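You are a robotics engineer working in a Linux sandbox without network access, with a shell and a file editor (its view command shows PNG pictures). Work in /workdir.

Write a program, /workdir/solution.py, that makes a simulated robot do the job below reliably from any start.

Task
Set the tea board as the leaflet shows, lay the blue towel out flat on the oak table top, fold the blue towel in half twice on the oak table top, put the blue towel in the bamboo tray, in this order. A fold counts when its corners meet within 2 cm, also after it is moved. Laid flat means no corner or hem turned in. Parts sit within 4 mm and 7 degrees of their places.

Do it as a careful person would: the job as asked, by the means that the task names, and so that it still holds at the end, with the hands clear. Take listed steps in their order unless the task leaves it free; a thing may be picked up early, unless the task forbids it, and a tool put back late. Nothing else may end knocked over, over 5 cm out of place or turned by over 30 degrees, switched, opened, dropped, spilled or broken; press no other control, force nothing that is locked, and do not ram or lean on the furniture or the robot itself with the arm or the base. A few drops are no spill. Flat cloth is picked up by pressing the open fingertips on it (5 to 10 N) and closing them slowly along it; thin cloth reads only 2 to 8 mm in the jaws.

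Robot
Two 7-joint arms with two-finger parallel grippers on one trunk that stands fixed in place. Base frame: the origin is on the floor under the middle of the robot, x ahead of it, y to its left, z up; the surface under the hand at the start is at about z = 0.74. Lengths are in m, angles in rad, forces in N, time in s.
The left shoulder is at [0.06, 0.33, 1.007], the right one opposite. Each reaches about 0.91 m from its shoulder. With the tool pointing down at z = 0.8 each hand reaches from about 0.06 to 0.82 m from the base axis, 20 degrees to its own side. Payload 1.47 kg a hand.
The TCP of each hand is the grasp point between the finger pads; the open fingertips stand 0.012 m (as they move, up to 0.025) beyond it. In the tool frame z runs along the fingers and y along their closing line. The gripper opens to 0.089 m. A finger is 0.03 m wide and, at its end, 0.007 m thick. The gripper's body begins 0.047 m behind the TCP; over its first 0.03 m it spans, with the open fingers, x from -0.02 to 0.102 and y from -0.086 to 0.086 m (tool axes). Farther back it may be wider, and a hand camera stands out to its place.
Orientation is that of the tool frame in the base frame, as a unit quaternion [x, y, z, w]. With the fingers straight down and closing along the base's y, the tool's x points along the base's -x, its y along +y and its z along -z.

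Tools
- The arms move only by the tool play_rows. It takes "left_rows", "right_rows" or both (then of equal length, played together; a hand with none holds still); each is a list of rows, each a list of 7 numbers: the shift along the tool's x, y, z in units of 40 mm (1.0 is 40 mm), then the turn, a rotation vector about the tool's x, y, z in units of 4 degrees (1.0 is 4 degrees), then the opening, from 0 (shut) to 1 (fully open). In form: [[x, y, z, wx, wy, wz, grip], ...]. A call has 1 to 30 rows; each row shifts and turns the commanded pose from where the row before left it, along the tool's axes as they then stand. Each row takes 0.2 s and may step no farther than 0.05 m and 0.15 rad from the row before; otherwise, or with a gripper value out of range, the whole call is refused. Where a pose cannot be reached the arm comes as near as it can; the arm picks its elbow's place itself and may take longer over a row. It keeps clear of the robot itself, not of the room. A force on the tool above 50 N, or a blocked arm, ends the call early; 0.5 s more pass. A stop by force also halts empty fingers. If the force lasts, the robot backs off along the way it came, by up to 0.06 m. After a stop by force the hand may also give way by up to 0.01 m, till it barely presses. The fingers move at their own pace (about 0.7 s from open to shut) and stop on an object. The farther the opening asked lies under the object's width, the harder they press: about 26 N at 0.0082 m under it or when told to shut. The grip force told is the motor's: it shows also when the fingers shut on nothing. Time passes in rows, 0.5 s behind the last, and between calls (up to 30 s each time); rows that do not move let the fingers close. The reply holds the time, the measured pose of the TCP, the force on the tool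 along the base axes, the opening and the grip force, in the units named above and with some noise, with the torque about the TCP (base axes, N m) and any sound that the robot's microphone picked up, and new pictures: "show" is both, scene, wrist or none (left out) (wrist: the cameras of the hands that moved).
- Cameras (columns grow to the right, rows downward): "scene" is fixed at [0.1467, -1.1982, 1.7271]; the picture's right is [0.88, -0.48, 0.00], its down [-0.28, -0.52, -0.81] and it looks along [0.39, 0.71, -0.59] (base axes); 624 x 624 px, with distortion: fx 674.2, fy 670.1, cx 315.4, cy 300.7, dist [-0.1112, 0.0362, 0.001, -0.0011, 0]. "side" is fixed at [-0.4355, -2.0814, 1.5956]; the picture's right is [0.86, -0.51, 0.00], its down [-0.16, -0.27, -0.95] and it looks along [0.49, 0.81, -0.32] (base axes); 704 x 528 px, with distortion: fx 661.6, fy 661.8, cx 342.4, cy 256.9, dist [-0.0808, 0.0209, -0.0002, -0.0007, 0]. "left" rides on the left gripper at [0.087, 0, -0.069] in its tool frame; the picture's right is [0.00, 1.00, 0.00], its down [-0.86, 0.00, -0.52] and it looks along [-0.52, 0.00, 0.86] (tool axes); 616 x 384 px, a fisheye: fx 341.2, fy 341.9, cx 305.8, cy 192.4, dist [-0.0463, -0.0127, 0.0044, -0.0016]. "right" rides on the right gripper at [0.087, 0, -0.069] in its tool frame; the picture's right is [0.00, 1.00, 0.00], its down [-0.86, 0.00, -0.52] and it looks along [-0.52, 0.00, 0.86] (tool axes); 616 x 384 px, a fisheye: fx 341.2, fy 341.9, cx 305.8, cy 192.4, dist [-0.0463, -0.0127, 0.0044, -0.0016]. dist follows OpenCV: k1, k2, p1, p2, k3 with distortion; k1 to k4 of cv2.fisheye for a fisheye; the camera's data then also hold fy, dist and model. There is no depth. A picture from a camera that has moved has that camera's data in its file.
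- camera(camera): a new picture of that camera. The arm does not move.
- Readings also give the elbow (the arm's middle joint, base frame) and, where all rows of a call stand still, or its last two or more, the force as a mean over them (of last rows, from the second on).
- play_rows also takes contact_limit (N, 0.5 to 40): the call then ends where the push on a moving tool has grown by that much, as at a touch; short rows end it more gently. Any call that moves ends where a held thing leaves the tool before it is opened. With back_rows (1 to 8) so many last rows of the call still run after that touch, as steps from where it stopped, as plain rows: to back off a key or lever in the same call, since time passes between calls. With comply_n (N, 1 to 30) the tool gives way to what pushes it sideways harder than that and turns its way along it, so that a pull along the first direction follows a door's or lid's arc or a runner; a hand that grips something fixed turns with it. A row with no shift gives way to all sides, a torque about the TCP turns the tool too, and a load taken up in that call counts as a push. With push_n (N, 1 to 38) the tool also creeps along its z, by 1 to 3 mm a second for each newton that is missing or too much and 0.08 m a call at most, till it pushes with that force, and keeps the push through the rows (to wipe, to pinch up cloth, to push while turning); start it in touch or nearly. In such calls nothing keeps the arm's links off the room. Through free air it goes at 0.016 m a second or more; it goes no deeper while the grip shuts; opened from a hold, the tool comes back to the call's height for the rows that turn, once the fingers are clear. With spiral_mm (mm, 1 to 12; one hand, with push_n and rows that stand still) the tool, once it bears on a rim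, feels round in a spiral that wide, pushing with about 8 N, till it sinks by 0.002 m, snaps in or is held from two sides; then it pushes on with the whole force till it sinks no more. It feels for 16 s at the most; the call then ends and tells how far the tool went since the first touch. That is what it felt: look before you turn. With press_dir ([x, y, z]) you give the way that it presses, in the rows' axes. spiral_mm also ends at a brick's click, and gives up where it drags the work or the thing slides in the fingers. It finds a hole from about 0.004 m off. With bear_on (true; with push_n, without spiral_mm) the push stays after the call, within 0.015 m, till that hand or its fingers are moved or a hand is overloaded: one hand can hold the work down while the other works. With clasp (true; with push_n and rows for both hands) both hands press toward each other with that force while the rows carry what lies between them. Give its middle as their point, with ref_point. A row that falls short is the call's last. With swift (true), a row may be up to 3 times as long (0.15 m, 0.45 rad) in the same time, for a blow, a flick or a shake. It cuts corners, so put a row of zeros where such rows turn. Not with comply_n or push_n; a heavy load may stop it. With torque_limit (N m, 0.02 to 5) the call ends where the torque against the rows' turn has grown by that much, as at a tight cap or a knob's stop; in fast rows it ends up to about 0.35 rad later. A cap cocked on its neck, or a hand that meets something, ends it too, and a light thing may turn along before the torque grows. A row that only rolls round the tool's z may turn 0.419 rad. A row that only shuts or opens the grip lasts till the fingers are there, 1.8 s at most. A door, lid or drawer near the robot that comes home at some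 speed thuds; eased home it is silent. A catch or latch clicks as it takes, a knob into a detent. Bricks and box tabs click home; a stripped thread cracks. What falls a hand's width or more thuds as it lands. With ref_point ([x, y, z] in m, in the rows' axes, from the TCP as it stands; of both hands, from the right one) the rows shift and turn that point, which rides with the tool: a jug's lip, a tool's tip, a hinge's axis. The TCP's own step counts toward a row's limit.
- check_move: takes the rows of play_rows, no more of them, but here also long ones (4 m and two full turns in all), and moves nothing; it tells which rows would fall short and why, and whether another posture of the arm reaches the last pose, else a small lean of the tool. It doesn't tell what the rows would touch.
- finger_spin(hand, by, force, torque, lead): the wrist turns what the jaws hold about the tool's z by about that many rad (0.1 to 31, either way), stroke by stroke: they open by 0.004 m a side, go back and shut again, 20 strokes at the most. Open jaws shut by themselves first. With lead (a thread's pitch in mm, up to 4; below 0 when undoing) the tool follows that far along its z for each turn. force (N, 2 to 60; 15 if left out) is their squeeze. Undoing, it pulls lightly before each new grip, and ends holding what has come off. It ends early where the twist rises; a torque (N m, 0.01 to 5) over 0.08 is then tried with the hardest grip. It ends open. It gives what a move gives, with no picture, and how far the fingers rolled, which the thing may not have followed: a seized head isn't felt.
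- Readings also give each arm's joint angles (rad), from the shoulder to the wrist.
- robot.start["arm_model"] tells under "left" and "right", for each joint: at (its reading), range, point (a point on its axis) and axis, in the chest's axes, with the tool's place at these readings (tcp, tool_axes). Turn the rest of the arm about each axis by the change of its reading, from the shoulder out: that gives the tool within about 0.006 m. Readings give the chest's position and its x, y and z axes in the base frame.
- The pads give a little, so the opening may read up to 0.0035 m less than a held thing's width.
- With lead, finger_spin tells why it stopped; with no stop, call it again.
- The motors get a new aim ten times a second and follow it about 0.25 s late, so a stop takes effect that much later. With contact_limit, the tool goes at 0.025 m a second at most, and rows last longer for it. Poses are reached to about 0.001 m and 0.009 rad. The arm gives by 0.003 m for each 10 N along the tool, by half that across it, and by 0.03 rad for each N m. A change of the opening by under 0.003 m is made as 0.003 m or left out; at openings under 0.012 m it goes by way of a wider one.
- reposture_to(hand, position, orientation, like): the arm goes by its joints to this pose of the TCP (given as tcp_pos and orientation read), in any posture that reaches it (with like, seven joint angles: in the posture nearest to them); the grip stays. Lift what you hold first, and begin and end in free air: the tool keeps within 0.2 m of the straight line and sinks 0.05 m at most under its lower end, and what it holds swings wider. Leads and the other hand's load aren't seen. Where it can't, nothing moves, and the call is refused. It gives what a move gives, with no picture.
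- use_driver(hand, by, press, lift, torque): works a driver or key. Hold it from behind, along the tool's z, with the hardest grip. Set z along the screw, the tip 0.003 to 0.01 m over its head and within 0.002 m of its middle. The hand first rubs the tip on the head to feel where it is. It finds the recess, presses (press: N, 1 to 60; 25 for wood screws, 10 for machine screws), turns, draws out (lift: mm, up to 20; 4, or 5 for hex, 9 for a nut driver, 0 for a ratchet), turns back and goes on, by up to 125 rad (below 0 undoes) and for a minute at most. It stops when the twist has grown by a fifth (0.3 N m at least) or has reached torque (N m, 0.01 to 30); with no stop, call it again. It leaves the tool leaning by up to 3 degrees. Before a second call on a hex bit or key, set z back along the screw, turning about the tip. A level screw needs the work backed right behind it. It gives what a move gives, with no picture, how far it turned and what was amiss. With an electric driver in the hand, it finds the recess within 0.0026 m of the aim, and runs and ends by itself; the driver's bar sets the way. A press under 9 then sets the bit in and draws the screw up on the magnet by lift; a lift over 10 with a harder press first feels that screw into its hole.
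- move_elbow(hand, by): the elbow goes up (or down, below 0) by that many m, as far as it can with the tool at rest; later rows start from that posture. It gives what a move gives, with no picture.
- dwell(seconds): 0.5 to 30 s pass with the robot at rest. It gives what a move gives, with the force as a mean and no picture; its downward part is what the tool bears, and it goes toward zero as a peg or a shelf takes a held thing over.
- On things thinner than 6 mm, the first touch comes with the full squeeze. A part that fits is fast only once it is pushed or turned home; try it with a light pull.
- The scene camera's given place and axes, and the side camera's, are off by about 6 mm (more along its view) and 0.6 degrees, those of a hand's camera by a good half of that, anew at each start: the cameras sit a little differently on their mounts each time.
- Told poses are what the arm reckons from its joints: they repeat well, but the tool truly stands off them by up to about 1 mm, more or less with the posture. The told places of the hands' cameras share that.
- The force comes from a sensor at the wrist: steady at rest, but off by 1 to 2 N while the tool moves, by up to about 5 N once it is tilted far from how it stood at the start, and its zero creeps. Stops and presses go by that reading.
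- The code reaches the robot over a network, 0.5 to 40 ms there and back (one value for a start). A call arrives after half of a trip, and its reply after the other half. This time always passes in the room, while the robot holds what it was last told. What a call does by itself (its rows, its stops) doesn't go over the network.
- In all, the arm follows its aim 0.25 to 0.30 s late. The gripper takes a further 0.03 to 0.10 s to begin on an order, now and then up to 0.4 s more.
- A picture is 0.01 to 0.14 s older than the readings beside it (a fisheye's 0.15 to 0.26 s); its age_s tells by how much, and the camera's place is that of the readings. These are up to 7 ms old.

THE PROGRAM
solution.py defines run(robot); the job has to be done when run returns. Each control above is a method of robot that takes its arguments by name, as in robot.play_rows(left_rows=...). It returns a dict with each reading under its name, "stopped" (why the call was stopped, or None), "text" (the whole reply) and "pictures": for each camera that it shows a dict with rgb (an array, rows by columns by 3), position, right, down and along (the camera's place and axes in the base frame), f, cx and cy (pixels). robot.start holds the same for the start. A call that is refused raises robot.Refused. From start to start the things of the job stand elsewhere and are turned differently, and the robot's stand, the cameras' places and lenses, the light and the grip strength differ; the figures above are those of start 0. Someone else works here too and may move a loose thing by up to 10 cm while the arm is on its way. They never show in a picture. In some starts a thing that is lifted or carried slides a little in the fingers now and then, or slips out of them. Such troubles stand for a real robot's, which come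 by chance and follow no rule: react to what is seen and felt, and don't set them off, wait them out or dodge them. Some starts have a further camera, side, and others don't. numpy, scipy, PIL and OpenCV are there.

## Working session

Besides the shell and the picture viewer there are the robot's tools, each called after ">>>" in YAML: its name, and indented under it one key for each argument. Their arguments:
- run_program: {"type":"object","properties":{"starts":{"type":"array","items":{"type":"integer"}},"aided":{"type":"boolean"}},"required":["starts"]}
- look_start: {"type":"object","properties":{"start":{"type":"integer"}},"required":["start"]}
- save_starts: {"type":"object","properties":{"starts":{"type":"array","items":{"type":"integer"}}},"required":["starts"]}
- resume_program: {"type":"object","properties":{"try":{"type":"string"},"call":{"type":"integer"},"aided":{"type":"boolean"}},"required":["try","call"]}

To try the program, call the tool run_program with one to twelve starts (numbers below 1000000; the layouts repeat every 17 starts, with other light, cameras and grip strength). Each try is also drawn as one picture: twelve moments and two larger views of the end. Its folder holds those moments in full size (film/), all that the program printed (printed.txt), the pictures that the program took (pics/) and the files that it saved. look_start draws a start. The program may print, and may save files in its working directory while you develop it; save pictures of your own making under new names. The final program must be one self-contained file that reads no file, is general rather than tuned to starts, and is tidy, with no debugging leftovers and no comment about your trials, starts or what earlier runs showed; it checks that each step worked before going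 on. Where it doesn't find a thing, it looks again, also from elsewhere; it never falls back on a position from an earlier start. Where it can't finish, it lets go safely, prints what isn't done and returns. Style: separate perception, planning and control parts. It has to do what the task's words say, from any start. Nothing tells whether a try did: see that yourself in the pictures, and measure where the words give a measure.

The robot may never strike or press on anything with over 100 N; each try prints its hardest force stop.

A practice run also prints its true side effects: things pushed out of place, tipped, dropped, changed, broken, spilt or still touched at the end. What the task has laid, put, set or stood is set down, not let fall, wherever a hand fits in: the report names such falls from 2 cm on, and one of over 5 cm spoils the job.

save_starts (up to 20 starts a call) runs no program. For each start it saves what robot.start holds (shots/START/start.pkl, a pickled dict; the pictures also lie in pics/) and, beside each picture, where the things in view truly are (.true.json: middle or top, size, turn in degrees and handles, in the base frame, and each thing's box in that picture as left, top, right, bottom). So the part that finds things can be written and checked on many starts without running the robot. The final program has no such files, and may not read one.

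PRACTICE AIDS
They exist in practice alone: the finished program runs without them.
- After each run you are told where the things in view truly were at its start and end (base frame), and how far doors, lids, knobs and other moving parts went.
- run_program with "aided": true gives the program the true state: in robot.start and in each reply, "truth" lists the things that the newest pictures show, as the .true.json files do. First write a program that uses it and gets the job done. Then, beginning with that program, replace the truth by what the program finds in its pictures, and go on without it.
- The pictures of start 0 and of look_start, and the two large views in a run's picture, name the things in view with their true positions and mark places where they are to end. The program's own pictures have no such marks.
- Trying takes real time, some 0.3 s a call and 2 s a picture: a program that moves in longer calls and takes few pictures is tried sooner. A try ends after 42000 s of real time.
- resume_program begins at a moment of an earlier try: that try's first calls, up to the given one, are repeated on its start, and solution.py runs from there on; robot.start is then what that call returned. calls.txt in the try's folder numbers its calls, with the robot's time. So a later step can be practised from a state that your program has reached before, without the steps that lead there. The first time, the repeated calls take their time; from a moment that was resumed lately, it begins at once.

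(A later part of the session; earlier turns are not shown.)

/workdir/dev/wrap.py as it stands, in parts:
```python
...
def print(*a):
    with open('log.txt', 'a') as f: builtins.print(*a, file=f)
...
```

```bash
cd /workdir; python3 - <<'E'
import glob,re
n=0
for f in sorted(glob.glob('/workdir/runs/04[57]_start*/trace.txt')+glob.glob('/workdir/runs/039_start*/trace.txt')):
    L=[l for l in open(f) if not l.startswith(' ') and ' t=' in l]
    for i,l in enumerate(L):
        if 'pinch/jaws' in l:
            n+=1; v=re.findall(r'op(\S+) M\[.*?\] ff(\d+)',l)
            lost=[x for x in L[i+1:i+5] if 'left the tool' in x]
            dt=float(re.search(r't=(\S+)',l).group(1))-float(re.search(r't=(\S+)',L[i-1]).group(1))
            if any(int(b)<15 for a,b in v) or lost: print(f[14:27],l.split()[0],v,'dt %.1f'%dt, [x.split()[3]+' '+re.search(r'row \d+ \(\w+',x).group(0) for x in lost if 'row' in x])
print(n)
E
```

```text
039_start1836 132 [('0.0066', '3'), ('0.0024', '20')] dt 9.4 []
039_start1836 170 [('0.0077', '6'), ('0.0077', '3')] dt 9.0 []
039_start1836 214 [('0.0088', '8')] dt 8.0 []
039_start1836 231 [('0.0024', '22'), ('0.0049', '4')] dt 9.4 []
039_start1836 249 [('0.0063', '4'), ('0.0038', '22')] dt 9.8 []
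039_start1836 270 [('0.0032', '22'), ('0.0028', '7')] dt 9.4 []
039_start1836 288 [('0.0073', '3'), ('0.0063', '3')] dt 9.0 []
039_start1836 327 [('0.0088', '18'), ('0.0059', '3')] dt 9.2 []
039_start1855 123 [('0.0025', '26'), ('0.0065', '3')] dt 9.6 []
039_start1855 189 [('0.0072', '4'), ('0.0025', '24')] dt 15.0 []
039_start1855 272 [('0.0029', '10'), ('0.0025', '26')] dt 9.8 []
039_start1855 353 [('0.0068', '9')] dt 4.0 []
039_start1855 354 [('0.0065', '7')] dt 1.4 []
039_start1855 422 [('0.0086', '6'), ('0.0086', '5')] dt 9.6 ['hang/carry/_call row 4 (left']
039_start1855 435 [('0.0058', '5'), ('0.0029', '23')] dt 9.4 []
039_start1855 472 [('0.0079', '6'), ('0.0065', '3')] dt 8.4 []
039_start1874 128 [('0.0087', '10'), ('0.0055', '18')] dt 9.5 []
039_start1874 146 [('0.0065', '6'), ('0.0080', '12')] dt 9.4 []
039_start1874 182 [('0.0076', '6'), ('0.0025', '28')] dt 9.4 []
039_start1874 275 [('0.0061', '4'), ('0.0036', '10')] dt 9.4 []
039_start1874 333 [('0.0029', '10'), ('0.0055', '3')] dt 9.5 []
039_start1893 156 [('0.0081', '5'), ('0.0087', '9')] dt 9.4 []
039_start1893 174 [('0.0081', '2'), ('0.0028', '17')] dt 9.1 []
039_start1893 217 [('0.0025', '14'), ('0.0025', '16')] dt 4.4 []
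039_start1893 271 [('0.0077', '2'), ('0.0028', '10')] dt 9.0 ['hang/carry/_call row 4 (left']
039_start1893 338 [('0.0025', '21'), ('0.0037', '3')] dt 9.6 []
039_start1893 358 [('0.0025', '16'), ('0.0031', '3')] dt 9.0 []
039_start1912 132 [('0.0029', '18'), ('0.0077', '4')] dt 9.4 []
039_start1912 152 [('0.0029', '8'), ('0.0024', '21')] dt 9.9 []
039_start1912 174 [('0.0084', '3'), ('0.0035', '2')] dt 9.0 ['hang/carry/_call row 4 (left']
039_start1912 190 [('0.0029', '5')] dt 8.5 []
039_start1912 210 [('0.0033', '5'), ('0.0024', '19')] dt 9.4 []
039_start1912 292 [('0.0024', '14'), ('0.0079', '2')] dt 9.0 []
039_start1912 324 [('0.0079', '2')] dt 8.6 []
039_start1912 337 [('0.0079', '3'), ('0.0077', '6')] dt 9.4 ['hang/carry/_call row 4 (left']
039_start1912 368 [('0.0073', '3')] dt 9.4 []
039_start1912 411 [('0.0044', '5'), ('0.0084', '4')] dt 8.8 ['hang/carry/_call row 3 (right']
039_start1912 424 [('0.0024', '15'), ('0.0079', '4')] dt 9.3 ['hang/carry/_call row 3 (right']
039_start1931 129 [('0.0024', '28'), ('0.0053', '3')] dt 14.2 []
039_start1931 214 [('0.0024', '28'), ('0.0056', '3')] dt 9.4 []
039_start1931 365 [('0.0063', '5'), ('0.0053', '3')] dt 9.8 []
039_start1931 432 [('0.0063', '10'), ('0.0073', '4')] dt 9.4 []
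039_start1931 456 [('0.0084', '24'), ('0.0080', '12')] dt 9.8 []
039_start1950 122 [('0.0051', '5'), ('0.0075', '9')] dt 9.0 []
039_start1950 142 [('0.0027', '25'), ('0.0031', '3')] dt 9.3 []
039_start1950 267 [('0.0048', '3')] dt 8.6 []
039_start1950 287 [('0.0048', '3'), ('0.0065', '7')] dt 10.4 []
039_start1950 307 [('0.0024', '25'), ('0.0051', '4')] dt 9.6 []
039_start1950 326 [('0.0024', '25'), ('0.0065', '6')] dt 9.4 []
039_start1950 353 [('0.0065', '4'), ('0.0082', '12')] dt 8.4 []
039_start1969 134 [('0.0069', '3'), ('0.0024', '25')] dt 9.4 []
039_start1969 237 [('0.0069', '2'), ('0.0036', '25')] dt 9.3 []
039_start1969 348 [('0.0075', '6'), ('0.0063', '4')] dt 9.4 []
039_start1969 502 [('0.0120', '15'), ('0.0069', '2')] dt 9.4 []
039_start1988 124 [('0.0056', '5'), ('0.0059', '5')] dt 8.6 []
039_start1988 143 [('0.0079', '6'), ('0.0063', '4')] dt 9.4 ['hang/carry/_call row 4 (right']
039_start1988 156 [('0.0053', '5'), ('0.0020', '27')] dt 9.4 []
039_start1988 178 [('0.0079', '26'), ('0.0076', '4')] dt 8.4 []
039_start1988 262 [('0.0056', '4'), ('0.0020', '28')] dt 9.0 []
039_start1988 298 [('0.0083', '27'), ('0.0069', '4')] dt 9.6 []
039_start1988 316 [('0.0073', '5'), ('0.0059', '3')] dt 9.8 []
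039_start1988 336 [('0.0059', '3'), ('0.0023', '24')] dt 8.2 []
039_start2009 155 [('0.0112', '20'), ('0.0061', '12')] dt 5.0 []
039_start2009 173 [('0.0075', '3'), ('0.0024', '20')] dt 10.0 []
039_start2009 192 [('0.0082', '6'), ('0.0065', '4')] dt 8.5 []
039_start2009 224 [('0.0068', '4'), ('0.0068', '3')] dt 9.6 []
039_start2009 243 [('0.0099', '17'), ('0.0085', '4')] dt 9.6 []
039_start2009 268 [('0.0027', '20'), ('0.0082', '3')] dt 9.3 []
039_start2009 297 [('0.0024', '19'), ('0.0068', '2')] dt 9.0 []
039_start2009 404 [('0.0082', '2')] dt 8.4 []
039_start2009 442 [('0.0075', '4'), ('0.0024', '20')] dt 9.6 ['hang/carry/_call row 4 (left']
039_start2009 455 [('0.0048', '14'), ('0.0071', '4')] dt 8.9 []
039_start2028 125 [('0.0057', '4'), ('0.0057', '4')] dt 9.4 []
039_start2028 143 [('0.0023', '28'), ('0.0057', '3')] dt 9.8 []
039_start2028 276 [('0.0029', '8'), ('0.0023', '27')] dt 9.3 []
039_start2028 294 [('0.0023', '26'), ('0.0065', '3')] dt 9.4 []
039_start2028 330 [('0.0023', '28'), ('0.0031', '8')] dt 13.8 []
039_start2028 386 [('0.0073', '3'), ('0.0060', '4')] dt 9.1 []
039_start2028 425 [('0.0068', '3'), ('0.0073', '6')] dt 8.5 []
045_start2040 138 [('0.0024', '25'), ('0.0043', '4')] dt 9.4 []
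045_start2040 157 [('0.0029', '26'), ('0.0060', '2')] dt 9.4 []
045_start2040 177 [('0.0048', '4'), ('0.0056', '5')] dt 9.6 []
045_start2040 288 [('0.0053', '3'), ('0.0029', '25')] dt 9.4 []
045_start2040 306 [('0.0072', '9'), ('0.0053', '3')] dt 14.2 []
045_start2040 324 [('0.0065', '5'), ('0.0048', '4')] dt 9.6 []
045_start2040 358 [('0.0056', '4'), ('0.0065', '6')] dt 8.9 []
045_start2076 128 [('0.0024', '25'), ('0.0039', '7')] dt 8.9 []
045_start2076 156 [('0.0024', '28'), ('0.0072', '5')] dt 11.0 []
045_start2076 206 [('0.0024', '22'), ('0.0021', '11')] dt 8.5 []
045_start2076 329 [('0.0036', '11'), ('0.0024', '25')] dt 9.1 []
045_start2076 426 [('0.0096', '28'), ('0.0072', '4')] dt 8.5 []
045_start2094 127 [('0.0108', '24'), ('0.0075', '8')] dt 9.7 []
045_start2094 145 [('0.0060', '3'), ('0.0023', '25')] dt 9.7 []
045_start2094 237 [('0.0068', '2')] dt 8.7 []
045_start2094 260 [('0.0100', '24'), ('0.0072', '3')] dt 9.2 []
045_start2094 278 [('0.0075', '4'), ('0.0085', '7')] dt 9.4 []
045_start2094 296 [('0.0023', '24'), ('0.0068', '3')] dt 9.5 []
045_start2094 334 [('0.0023', '25'), ('0.0068', '3')] dt 8.4 []
045_start2094 357 [('0.0023', '24'), ('0.0068', '3')] dt 8.6 []
045_start2112 145 [('0.0024', '25'), ('0.0044', '3')] dt 11.4 []
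045_start2112 163 [('0.0024', '26'), ('0.0044', '3')] dt 8.5 []
045_start2112 181 [('0.0068', '4'), ('0.0024', '26')] dt 9.0 []
045_start2112 286 [('0.0084', '7')] dt 8.6 []
045_start2112 305 [('0.0053', '3'), ('0.0084', '25')] dt 8.8 []
045_start2112 325 [('0.0064', '3'), ('0.0055', '5')] dt 9.7 []
045_start2112 343 [('0.0064', '3'), ('0.0053', '4')] dt 8.7 []
045_start2130 135 [('0.0076', '4'), ('0.0025', '22')] dt 9.4 []
045_start2130 153 [('0.0109', '24'), ('0.0031', '7')] dt 9.4 []
045_start2130 180 [('0.0028', '5'), ('0.0025', '18')] dt 9.4 []
045_start2130 296 [('0.0036', '6'), ('0.0067', '3')] dt 9.4 []
045_start2148 215 [('0.0080', '4'), ('0.0023', '22')] dt 9.6 []
045_start2148 233 [('0.0067', '3'), ('0.0023', '28')] dt 9.3 []
045_start2148 348 [('0.0027', '25'), ('0.0080', '4')] dt 10.3 []
045_start2166 154 [('0.0055', '4'), ('0.0035', '7')] dt 8.6 []
045_start2166 175 [('0.0023', '28'), ('0.0051', '6')] dt 9.4 []
045_start2166 258 [('0.0109', '26'), ('0.0043', '3')] dt 9.4 []
045_start2166 276 [('0.0023', '28'), ('0.0055', '4')] dt 9.4 []
045_start2166 319 [('0.0039', '4'), ('0.0059', '3')] dt 9.0 []
045_start2166 386 [('0.0062', '3'), ('0.0020', '28')] dt 9.4 []
045_start2166 404 [('0.0023', '28'), ('0.0051', '5')] dt 9.1 []
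045_start2184 151 [('0.0068', '3'), ('0.0031', '23')] dt 10.0 []
045_start2184 190 [('0.0088', '11'), ('0.0024', '23')] dt 9.8 ['hang/carry/_call row 4 (left']
045_start2184 205 [('0.0088', '5'), ('0.0068', '4')] dt 9.3 []
045_start2184 240 [('0.0071', '6'), ('0.0031', '21')] dt 9.8 []
045_start2184 258 [('0.0099', '23'), ('0.0071', '3')] dt 9.8 []
045_start2184 277 [('0.0068', '4'), ('0.0112', '22')] dt 9.6 []
045_start2184 295 [('0.0071', '5'), ('0.0088', '18')] dt 9.4 []
045_start2184 313 [('0.0041', '8'), ('0.0068', '3')] dt 9.4 []
045_start2184 331 [('0.0071', '4'), ('0.0085', '23')] dt 9.8 []
045_start2202 152 [('0.0029', '8'), ('0.0036', '22')] dt 4.5 []
045_start2220 163 [('0.0027', '6'), ('0.0057', '4')] dt 8.7 []
045_start2220 217 [('0.0084', '6'), ('0.0060', '4')] dt 8.4 []
045_start2220 242 [('0.0024', '24'), ('0.0063', '3')] dt 9.3 []
045_start2220 269 [('0.0084', '9'), ('0.0081', '7')] dt 9.0 []
045_start2220 296 [('0.0024', '21'), ('0.0081', '5')] dt 9.5 []
045_start2220 321 [('0.0024', '21'), ('0.0063', '3')] dt 8.7 []
045_start2220 339 [('0.0063', '3'), ('0.0108', '27')] dt 9.4 []
045_start2220 399 [('0.0036', '8'), ('0.0024', '28')] dt 9.0 []
045_start2220 421 [('0.0063', '6'), ('0.0027', '28')] dt 8.6 []
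045_start2238 130 [('0.0089', '11'), ('0.0067', '3')] dt 9.3 []
045_start2238 149 [('0.0051', '3'), ('0.0076', '4')] dt 8.6 []
045_start2238 167 [('0.0035', '5'), ('0.0067', '4')] dt 13.9 []
045_start2238 185 [('0.0024', '21'), ('0.0084', '10')] dt 9.5 []
045_start2238 203 [('0.0067', '4'), ('0.0081', '17')] dt 9.5 []
045_start2238 239 [('0.0081', '9')] dt 9.3 []
045_start2238 258 [('0.0073', '2'), ('0.0027', '21')] dt 9.5 []
045_start2238 276 [('0.0067', '3'), ('0.0041', '6')] dt 9.0 []
045_start2238 296 [('0.0073', '2'), ('0.0027', '21')] dt 9.1 []
045_start2238 314 [('0.0067', '4'), ('0.0073', '16')] dt 9.2 []
047_start2256 142 [('0.0067', '3'), ('0.0024', '24')] dt 9.8 []
047_start2256 194 [('0.0024', '27'), ('0.0073', '2')] dt 9.9 []
047_start2256 325 [('0.0100', '26'), ('0.0081', '3')] dt 9.4 []
047_start2274 141 [('0.0063', '4'), ('0.0099', '24')] dt 9.6 []
047_start2274 179 [('0.0024', '28'), ('0.0069', '4')] dt 9.9 []
047_start2274 213 [('0.0027', '28'), ('0.0048', '4')] dt 9.4 []
047_start2274 240 [('0.0024', '26'), ('0.0051', '4')] dt 8.6 []
047_start2274 386 [('0.0060', '5'), ('0.0069', '8')] dt 10.0 ['hang/carry/_call row 3 (right']
047_start2292 137 [('0.0071', '3'), ('0.0065', '4')] dt 9.8 []
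047_start2292 156 [('0.0068', '3'), ('0.0031', '8')] dt 9.8 []
047_start2292 298 [('0.0071', '3'), ('0.0024', '23')] dt 10.2 []
047_start2292 354 [('0.0024', '18'), ('0.0082', '4')] dt 9.0 []
047_start2310 134 [('0.0020', '24'), ('0.0064', '4')] dt 9.4 []
047_start2310 153 [('0.0052', '2'), ('0.0055', '4')] dt 9.4 []
047_start2310 171 [('0.0096', '24'), ('0.0061', '3')] dt 9.8 []
047_start2310 309 [('0.0029', '8'), ('0.0067', '2')] dt 9.9 []
047_start2310 339 [('0.0023', '24'), ('0.0055', '5')] dt 9.5 []
047_start2310 375 [('0.0064', '4'), ('0.0020', '24')] dt 9.8 ['hang/carry/_call row 5 (left']
047_start2310 387 [('0.0081', '8')] dt 9.4 []
047_start2328 122 [('0.0065', '4'), ('0.0059', '7')] dt 8.9 []
047_start2328 140 [('0.0108', '26'), ('0.0057', '2')] dt 9.5 []
047_start2328 251 [('0.0024', '28'), ('0.0067', '4')] dt 8.6 []
047_start2328 271 [('0.0092', '26'), ('0.0065', '4')] dt 8.5 []
047_start2328 290 [('0.0067', '6'), ('0.0027', '10')] dt 9.4 []
047_start2346 132 [('0.0079', '4'), ('0.0024', '25')] dt 8.9 []
047_start2346 170 [('0.0073', '4'), ('0.0024', '28')] dt 9.0 []
047_start2346 182 [('0.0024', '19'), ('0.0029', '7')] dt 9.0 []
047_start2346 254 [('0.0064', '3')] dt 7.9 []
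047_start2346 273 [('0.0099', '27'), ('0.0084', '5')] dt 9.3 []
047_start2364 126 [('0.0045', '9'), ('0.0028', '12')] dt 14.6 []
047_start2364 176 [('0.0076', '4'), ('0.0025', '20')] dt 8.8 []
047_start2364 255 [('0.0028', '26'), ('0.0081', '4')] dt 9.6 []
047_start2364 273 [('0.0081', '7'), ('0.0028', '25')] dt 9.6 []
047_start2364 321 [('0.0073', '3'), ('0.0059', '5')] dt 9.4 []
047_start2364 362 [('0.0081', '5'), ('0.0076', '4')] dt 8.9 ['hang/carry/_call row 4 (right']
047_start2364 396 [('0.0081', '4'), ('0.0020', '22')] dt 9.6 []
047_start2382 123 [('0.0077', '5'), ('0.0035', '10')] dt 10.2 []
047_start2382 142 [('0.0028', '5'), ('0.0024', '25')] dt 9.4 []
047_start2382 204 [('0.0073', '4'), ('0.0024', '25')] dt 8.6 []
047_start2382 233 [('0.0028', '11'), ('0.0066', '3')] dt 8.9 []
047_start2382 327 [('0.0077', '4'), ('0.0024', '11')] dt 9.4 []
047_start2400 127 [('0.0024', '23'), ('0.0068', '4')] dt 9.2 []
047_start2419 125 [('0.0076', '3'), ('0.0060', '3')] dt 9.6 []
047_start2419 143 [('0.0076', '7'), ('0.0024', '27')] dt 10.6 ['hang/carry/_call row 20 (left']
047_start2419 156 [('0.0068', '4'), ('0.0064', '4')] dt 8.9 []
047_start2419 176 [('0.0064', '4')] dt 8.7 []
047_start2419 214 [('0.0056', '3'), ('0.0068', '4')] dt 8.3 []
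047_start2419 260 [('0.0068', '4'), ('0.0068', '3')] dt 13.0 []
047_start2438 133 [('0.0083', '11'), ('0.0083', '26')] dt 9.0 []
047_start2438 173 [('0.0047', '6'), ('0.0025', '28')] dt 9.2 []
047_start2438 191 [('0.0025', '25'), ('0.0061', '4')] dt 8.8 []
047_start2438 337 [('0.0068', '4'), ('0.0061', '3')] dt 8.9 []
047_start2438 362 [('0.0058', '4'), ('0.0068', '6')] dt 9.4 []
047_start2457 128 [('0.0059', '3'), ('0.0059', '16')] dt 9.0 []
047_start2457 146 [('0.0025', '21'), ('0.0053', '4')] dt 9.4 []
047_start2457 202 [('0.0056', '2')] dt 7.9 []
047_start2457 220 [('0.0028', '20'), ('0.0067', '5')] dt 8.6 []
047_start2457 239 [('0.0056', '4'), ('0.0056', '4')] dt 8.8 []
047_start2457 257 [('0.0025', '21'), ('0.0073', '4')] dt 9.4 []
047_start2457 277 [('0.0025', '22'), ('0.0073', '6')] dt 8.2 []
047_start2457 306 [('0.0025', '22'), ('0.0059', '3')] dt 9.8 []
047_start2457 324 [('0.0025', '22'), ('0.0073', '4')] dt 8.6 []
387
```

```bash
cd /workdir; python3 - <<'E'
import glob,re,collections
import numpy as np
T=collections.Counter(); D=collections.defaultdict(list)
for f in sorted(glob.glob('/workdir/runs/04[57]_start*/trace.txt')+glob.glob('/workdir/runs/03[89]_start*/trace.txt')):
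    L=[l for l in open(f) if not l.startswith(' ') and ' t=' in l]
    for i,l in enumerate(L[:-1]):
        if 'pinch/jaws' in l:
            g=lambda l:{h:(float(a),int(b)) for h,a,b in re.findall(r'\| ([lr]) \[.*?op(\S+) M\[.*?\] ff(\d+)',l)}
            v,w=g(l),g(L[i+1]); dt=float(re.search(r't=(\S+)',l).group(1))-float(re.search(r't=(\S+)',L[i-1]).group(1))
            k=lambda x:('<4' if x[0]<.004 else '4-9' if x[0]<.009 else '>9')+(' soft' if x[1]<13 else ' firm')
            D[tuple(sorted(k(x) for x in v.values()))].append(dt)
            if 'hang' in L[i+1]:
                for h in v: T[k(v[h]),'lost' if w[h][0]<.0007 else k(w[h])]+=1
for k,n in sorted(T.items()): print(k,n)
for k,d in sorted(D.items()): print(k,len(d),np.percentile(d,(10,50,90)).round(1))
E
grep -h 'pinch/jaws' runs/047_start2346/trace.txt | sed -E 's/ q [-0-9. ]+//g' | cut -c1-420 | head -5; python3 dev/pin.py 047 | tail -22 | cut -c1-200
```

```text
('4-9 firm', '4-9 firm') 25
('4-9 firm', '<4 firm') 7
('4-9 firm', '<4 soft') 15
('4-9 soft', '4-9 firm') 9
('4-9 soft', '4-9 soft') 8
('4-9 soft', '<4 firm') 232
('4-9 soft', '<4 soft') 4
('4-9 soft', 'lost') 20
('<4 firm', '<4 firm') 402
('<4 soft', '<4 firm') 4
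('<4 soft', '<4 soft') 40
('>9 firm', '4-9 firm') 8
('>9 firm', '<4 soft') 5
('>9 firm', '>9 firm') 37
('4-9 firm',) 11 [1.4 3.9 4.5]
('4-9 firm', '4-9 firm') 1 [4.8 4.8 4.8]
('4-9 firm', '4-9 soft') 14 [8.8 9.3 9.7]
('4-9 firm', '<4 firm') 18 [4.  4.8 5.7]
('4-9 firm', '<4 soft') 2 [9.5 9.7 9.9]
('4-9 firm', '>9 firm') 4 [4.  5.1 5.3]
('4-9 soft',) 19 [7.1 8.6 9.4]
('4-9 soft', '4-9 soft') 56 [8.5 9.4 9.9]
('4-9 soft', '<4 firm') 101 [ 8.6  9.4 10. ]
('4-9 soft', '<4 soft') 18 [ 8.8  9.4 11.3]
('4-9 soft', '>9 firm') 16 [8.5 9.4 9.8]
('<4 firm',) 36 [3.3 4.  4.7]
('<4 firm', '<4 firm') 109 [4.  4.8 7.2]
('<4 firm', '<4 soft') 21 [8.8 9.3 9.8]
('<4 firm', '>9 firm') 21 [4.6 5.1 6.7]
('<4 soft',) 1 [8.5 8.5 8.5]
('<4 soft', '>9 firm') 2 [9.  9.2 9.4]
('>9 firm',) 26 [1.4 3.9 4.6]
('>9 firm', '>9 firm') 1 [4.4 4.4 4.4]
132 t=222.9 real=922 pinch/jaws/_call  | l [0.5898, 0.0809, 0.7656] F[0.0, -1.3, 7.2] op0.0079 M[-0.06, -0.04, -0.01] ff4| r [0.5432, -0.0847, 0.7662] F[-0.4, 1.7, 6.6] op0.0024 M[0.04, -0.06, -0.01] ff25
150 t=264.1 real=1216 pinch/jaws/_call  | l [0.3966, 0.0746, 0.7655] F[-0.4, -0.3, 7.4] op0.0029 M[-0.04, 0.1, 0.01] ff28| r [0.5989, -0.034, 0.7657] F[-1.8, -0.3, 7.5] op0.0024 M[-0.1, -0.07, 0.0] ff23
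170 t=308.5 real=1498 pinch/jaws/_call  | l [0.6064, 0.0933, 0.7662] F[-0.5, 0.1, 5.9] op0.0073 M[-0.09, 0.03, 0.01] ff4| r [0.5995, -0.1445, 0.7659] F[-1.4, 1.0, 6.9] op0.0024 M[-0.08, -0.1, -0.01] ff28
182 t=334.9 real=1680 pinch/jaws/_call  | l [0.6071, 0.0918, 0.766] F[-0.5, -1.2, 5.9] op0.0024 M[0.08, -0.04, 0.02] ff19| r [0.6026, -0.1481, 0.7658] F[-1.3, 0.8, 6.5] op0.0029 M[-0.06, -0.11, 0.0] ff7
254 t=490.9 real=3171 pinch/jaws/_call  | l [0.4428, 0.2046, 0.7744] F[0.2, 0.0, 7.2] op0.0064 M[-0.06, 0.12, -0.01] ff3
28 bad 4
good abs off 2.4 inset 23.9 len 288.2 left 0.5
bad abs off 7.1 inset 25.8 len 283.5 left 0.5
7.3 047_start2346 l off 3.6 inset 25 len 287 [5. 1.] [ 14. -22.] [3 2]
7.3 047_start2457 r off -16.6 inset 26 len 278 [7. 9.] [  6. -20.] [3 0]
7.6 047_start2364 l off 4.1 inset 27 len 282 [4. 5.] [ 12. -19.] [0 3]
8.2 047_start2292 r off 4.0 inset 25 len 286 [1. 7.] [ 14. -17.] [0 3]
[-7 -5 -5 -4 -3 -2 -2 -2 -1 -1 -1 -1 -1  0  0  1  1  1  2  2  3  3  3  6]
[2.3 2.3 2.4 2.4 2.4 2.4 2.4 2.4 2.4 2.4 2.4 2.4 2.4 2.4 2.4 2.4 2.4 2.4
 2.5 2.5 2.5 2.5 2.5 2.5]
[279 280 282 284 284 285 286 287 288 288 288 288 289 289 289 290 290 291
 292 292 292 294 294 295]
```

```bash
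cd /workdir; wc -l parts/*.py; cat parts/75_cloth_hands.py
```

```text
    16 parts/00_head.py
    87 parts/10_geometry.py
    72 parts/20_view.py
   275 parts/22_tea_sight.py
    90 parts/24_table_sight.py
    61 parts/25_tray_sight.py
   195 parts/26_cloth_sight.py
   168 parts/40_plan.py
   615 parts/44_cloth_plan.py
   142 parts/50_control.py
    79 parts/60_station.py
   308 parts/70_tea.py
   190 parts/75_cloth_hands.py
   265 parts/80_towel.py
    15 parts/90_run.py
  2578 total


# ---------------------------------------------------------------- control: hands on the towel

class ClothHands:
    """Pinches the towel with one hand or two, moves it by the fingertips and lets go of it."""

    EMPTY = 0.0007          # jaws that close to less than this hold nothing
    ONE_LAYER, TWO_LAYERS, FOUR_LAYERS = 0.0013, 0.0022, 0.003          # the least that they read
    ON_EDGE = 0.006         # and the least when cloth stands crosswise between them
    ASIDE = 0.22            # how far outward a hand waits that has nothing to do

    def __init__(self, station):
        self.station, self.arms, self.z = station, station.arms, station.z
        self.hands = []

    def tips(self, hand):
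        pose = self.arms.pose(hand)
        return pose.p + TIP * pose.axes[:, 2]

    def middle(self):
        return np.mean([self.tips(hand) for hand in self.hands], axis=0)

    def yaws(self):
        return {hand: self.arms.pose(hand).yaw for hand in SHOULDER}

    def holding(self):
        return [hand for hand in self.hands if self.arms.opening(hand) > self.EMPTY]

    def approach(self, grasp, shut=False):
        """Brings the hands over their holds; a hand that has none gets out of the way."""
        poses = {hand: hold.pose(grasp.yaws[hand], self.z).shifted(0.07 * UP) for hand, hold in grasp.holds.items()}
        openings = {hand: 0.0 if shut else hold.opening for hand, hold in grasp.holds.items()}
        if len(poses) == 1:
            other = OTHER[next(iter(poses))]
            return self.station.travel({**poses, other: self.station.home(other, self.ASIDE)}, openings, rest=1, ceiling=0.15)
        across = poses["left"].p - poses["right"].p
        more = unit(across) * max(0.0, 0.26 - norm(across)) / 2 + 0.055 * UP
        wide = {"left": poses["left"].shifted(more), "right": poses["right"].shifted(more * [-1, -1, 1])}
        return self.station.travel(wide, openings, ceiling=0.15) and \
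            self.arms.move({hand: [within_reach(hand, pose)] for hand, pose in poses.items()}, speed=0.15, rest=1)

    def touch_down(self, poses):
        """Lowers the hands to poses in which the fingertips would be on the table; False if something is in the way."""
        self.hands = list(poses)
        if not self.arms.move({hand: [pose.shifted(0.028 * UP)] for hand, pose in poses.items()}, speed=0.12):
            return False
        self.arms.move({hand: [pose.shifted(0.004 * UP)] for hand, pose in poses.items()}, speed=0.025, contact_limit=8)
        return all(self.arms.pose(hand).p[2] < pose.p[2] + 0.018 for hand, pose in poses.items())

    def pinch(self, grasp):
        """Presses the open fingertips down and shuts them slowly; True if every hand has what it should."""
        if not self.touch_down({hand: hold.pose(grasp.yaws[hand], self.z) for hand, hold in grasp.holds.items()}):
            return False
        hold = max(grasp.holds.values(), key=lambda hold: hold.opening)
        self.arms.jaws(dict.fromkeys(self.hands, hold.eased), rows=round((hold.opening - hold.eased) / 0.0068), before=6, after=1, push_n=7)
        if hold.eased:
            self.arms.move({hand: [self.arms.pose(hand).shifted(0.0055 * UP)] for hand in self.hands}, speed=0.03)
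            for _ in range(3):          # the call ends early where the ridge comes off a finger
                if self.arms.jaws(dict.fromkeys(self.hands, 0.0), rows=3, after=1):
                    break
        return all(self.ONE_LAYER < self.arms.opening(hand) < hold.thickest and self.tips(hand)[2] < self.z + 0.018
                   for hand in self.hands)

    def scoop(self, hand, flip):
        """Slips the lower finger under the end that rests on a wall, and shuts the upper one on it."""
        self.hands = [hand]
        poses = flip.scoop_poses(self.z)
        if not (self.arms.go(hand, poses[1], speed=0.08) and self.arms.go(hand, *poses[2:], speed=0.025, contact_limit=6)):
            return False
        for again in (False, True):
            if self.arms.glide(hand, *flip.bite(self.z, again)) and self.arms.opening(hand) < self.ON_EDGE:
                return self.arms.opening(hand) > self.TWO_LAYERS
        return False

    def nip(self, hand, stowing):
        """Feels for the table with the lower finger, and slides that under the nose while the jaws shut."""
        self.hands = [hand]
        first = stowing.pose(stowing.OPENING, self.z)
        if not self.arms.go(hand, first.shifted(0.008 * UP), speed=0.08):
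            return False
        self.arms.go(hand, first.shifted(-0.003 * UP), speed=0.01, contact_limit=2.5)
        z = self.z + np.clip(self.arms.pose(hand).p[2] - first.p[2], -0.002, 0.0015) + 0.0006
        openings = [*np.linspace(stowing.OPENING, 0.0, 10), 0.0, 0.0]
        return (self.arms.glide(hand, [stowing.pose(opening, z) for opening in openings], openings)
                and self.FOUR_LAYERS < self.arms.opening(hand) < self.ON_EDGE)

    def smooth(self, grasp):
        """Presses the shut fingertips on the cloth and opens them, which draws out a crease."""
        (hand, hold), = grasp.holds.items()
        if self.touch_down({hand: replace(hold, opening=0.0).pose(grasp.yaws[hand], self.z)}):
            self.arms.jaws({hand: hold.opening}, rows=round(hold.opening / 0.008), before=3, after=1, push_n=5)
        self.lift_off()

    def pat(self, hand, pose):
        """Presses the shut fingertips on the folded towel; returns the height at which they come to rest."""
        self.hands, over = [hand], pose.shifted(0.03 * UP)
        self.arms.go(hand, self.arms.pose(hand).at_height(over.p[2]), over, pose.shifted(0.005 * UP), speed=0.08)
        self.arms.jaws({hand: 0.0}, rows=9, push_n=5)
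        return self.tips(hand)[2]

    def carry(self, way, turns=None, leans=None, slack=0.0, speed=0.2, lowest=lambda hand: 0.0, **options):
        """Takes the point between the fingertips along a way; turns and leans, if given, are the
        hands' at each stop. True if it got there with the cloth in all hands."""
        paths, way = {}, np.array(way)
        for hand in self.hands:
            offset, yaw = (self.tips(hand) - self.middle())[:2], self.arms.pose(hand).yaw
            places = at(way, way[:, 2].clip(self.z + lowest(hand)))
            paths[hand] = [fingertips_at(hand, place + at(turned(offset - slack / 2 * unit(offset), turn), 0.0), yaw + turn, lean)
                           for place, turn, lean in zip(places, turns or [0.0] * len(way), leans or [(0, 0)] * len(way))]
        return self.arms.move(paths, speed=speed, **options) and self.holding() == self.hands

    def stretch(self, most):
        """Draws the hands apart until the cloth is taut."""
        apart = norm(self.tips("left") - self.tips("right"))
        if apart < most - 0.004:
            self.carry([self.middle()], slack=apart - most, speed=0.014, contact_limit=2.5)

    def hang(self, lay, turn, speed):
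        """Lifts the cloth and turns it on the way to the start of the lay."""
        start, first = self.middle(), lay.track()[0] + self.z * UP
        high = at(lay.middle if lay.length > 0.75 * SIDE else start, first[2])
        rise = [start + 0.04 * UP, at((2 * start + high) / 3, self.z + 0.62 * (high[2] - self.z)), high]
        shares = (0.25, 0.5, 0.75, 1.0)
        return self.carry(rise + [high + share * (first - high) for share in shares],
                          [0, 0, 0] + [share * turn for share in shares], [(0, 0)] * 3 + [share * lay.leans()[0] for share in shares],
                          slack=0.003, speed=speed, rest=2)

    def lay_down(self, lay, speed):
        return self.carry(lay.track() + self.z * UP, leans=lay.leans(), slack=0.004, speed=speed, lowest=lay.lowest, rest=1)

    def tip_over(self, way):
        """Lets go of an edge that was dragged along a way, and flattens it where it was held."""
        if not self.carry([at(self.middle()[:2] + 0.005 * heading(way), self.z + 0.006)], speed=0.03):
            return False
        poses = {hand: self.arms.pose(hand).shifted((self.z - self.tips(hand)[2]) * UP) for hand in self.hands}
        self.arms.jaws(dict.fromkeys(self.hands, 0.03), rows=2)
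        self.across(poses, way, (0.0, 0.028), (0.018, 0.028), speed=0.1)
        self.across(poses, way, (0.018, 0.028), openings=dict.fromkeys(self.hands, 0.0), rest=1)
        if self.holding():
            return False
        self.flatten(poses, way)
        return True

    def smooth_hem(self, grasp):
        (hand, hold), = grasp.holds.items()
        poses, self.hands = {hand: fingertips_at(hand, at(hold.point, self.z), grasp.yaws[hand])}, [hand]
        self.across(poses, hold.way + math.pi, (0.018, 0.028), speed=0.1)
        self.flatten(poses, hold.way + math.pi)

    def flatten(self, poses, way):
        """An edge that was pinched stands curled, and would be tucked under if pressed as it is.
        So the shut fingertips tip it inward first, and then draw it flat along a way."""
        self.across(poses, way, (0.017, 0.021), (-0.01, 0.006), speed=0.035, rest=1)
        self.arms.jaws(dict.fromkeys(self.hands, 0.0), rows=4, before=3, push_n=4,
                       shifts={hand: 0.022 * closing_line(pose, way) for hand, pose in poses.items()})
        self.lift_off()

    def across(self, poses, way, *stops, **options):
        """Moves the hands across an edge, through stops that lie out from the poses and over them."""
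        self.arms.move({hand: [pose.shifted(out * closing_line(pose, way) + height * UP) for out, height in stops]
                        for hand, pose in poses.items()}, **options)

    def lift_off(self):
        self.arms.move({hand: [self.arms.pose(hand).shifted(0.06 * UP)] for hand in self.hands}, speed=0.1)

    def turn_over(self, flip):
        return self.arms.go(self.hands[0], *flip.arc(self.z), speed=0.1, rest=1) and self.holding() == self.hands

    def draw(self, stowing):
        return self.arms.go(self.hands[0], *stowing.poses(self.z), speed=0.08, rest=1) and self.holding() == self.hands

    def set_down(self, place):
        """Brings held cloth down on the table as it comes, as near to a place as the arms allow."""
        for share in (1.0, 0.5, 0.0):
            here = self.middle()
            over = here + share * (at(place, min(here[2], self.z + 0.22)) - here)
            if here[2] > self.z + 0.035 and self.holding():
                self.hands = self.holding()
                self.carry([over, at(over, self.z + 0.025)], speed=0.12)

    def let_go(self, way=None, back=0.03):
        """Opens the jaws and lifts them, drawing them some way back off the cloth."""
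        away = np.zeros(2) if way is None else back * heading(way)
        self.arms.jaws(dict.fromkeys(self.hands, 0.05 if way is None else 0.01 + 0.6 * back), rows=2)
        poses = {hand: self.arms.pose(hand) for hand in self.hands}
        self.arms.move({hand: [fingertips_at(hand, self.tips(hand) + by, pose.yaw, pose.lean)
                               for by in (at(away, 0.02), at(1.15 * away, 0.07))]
                        for hand, pose in poses.items()}, speed=0.1)
        self.hands = []
```

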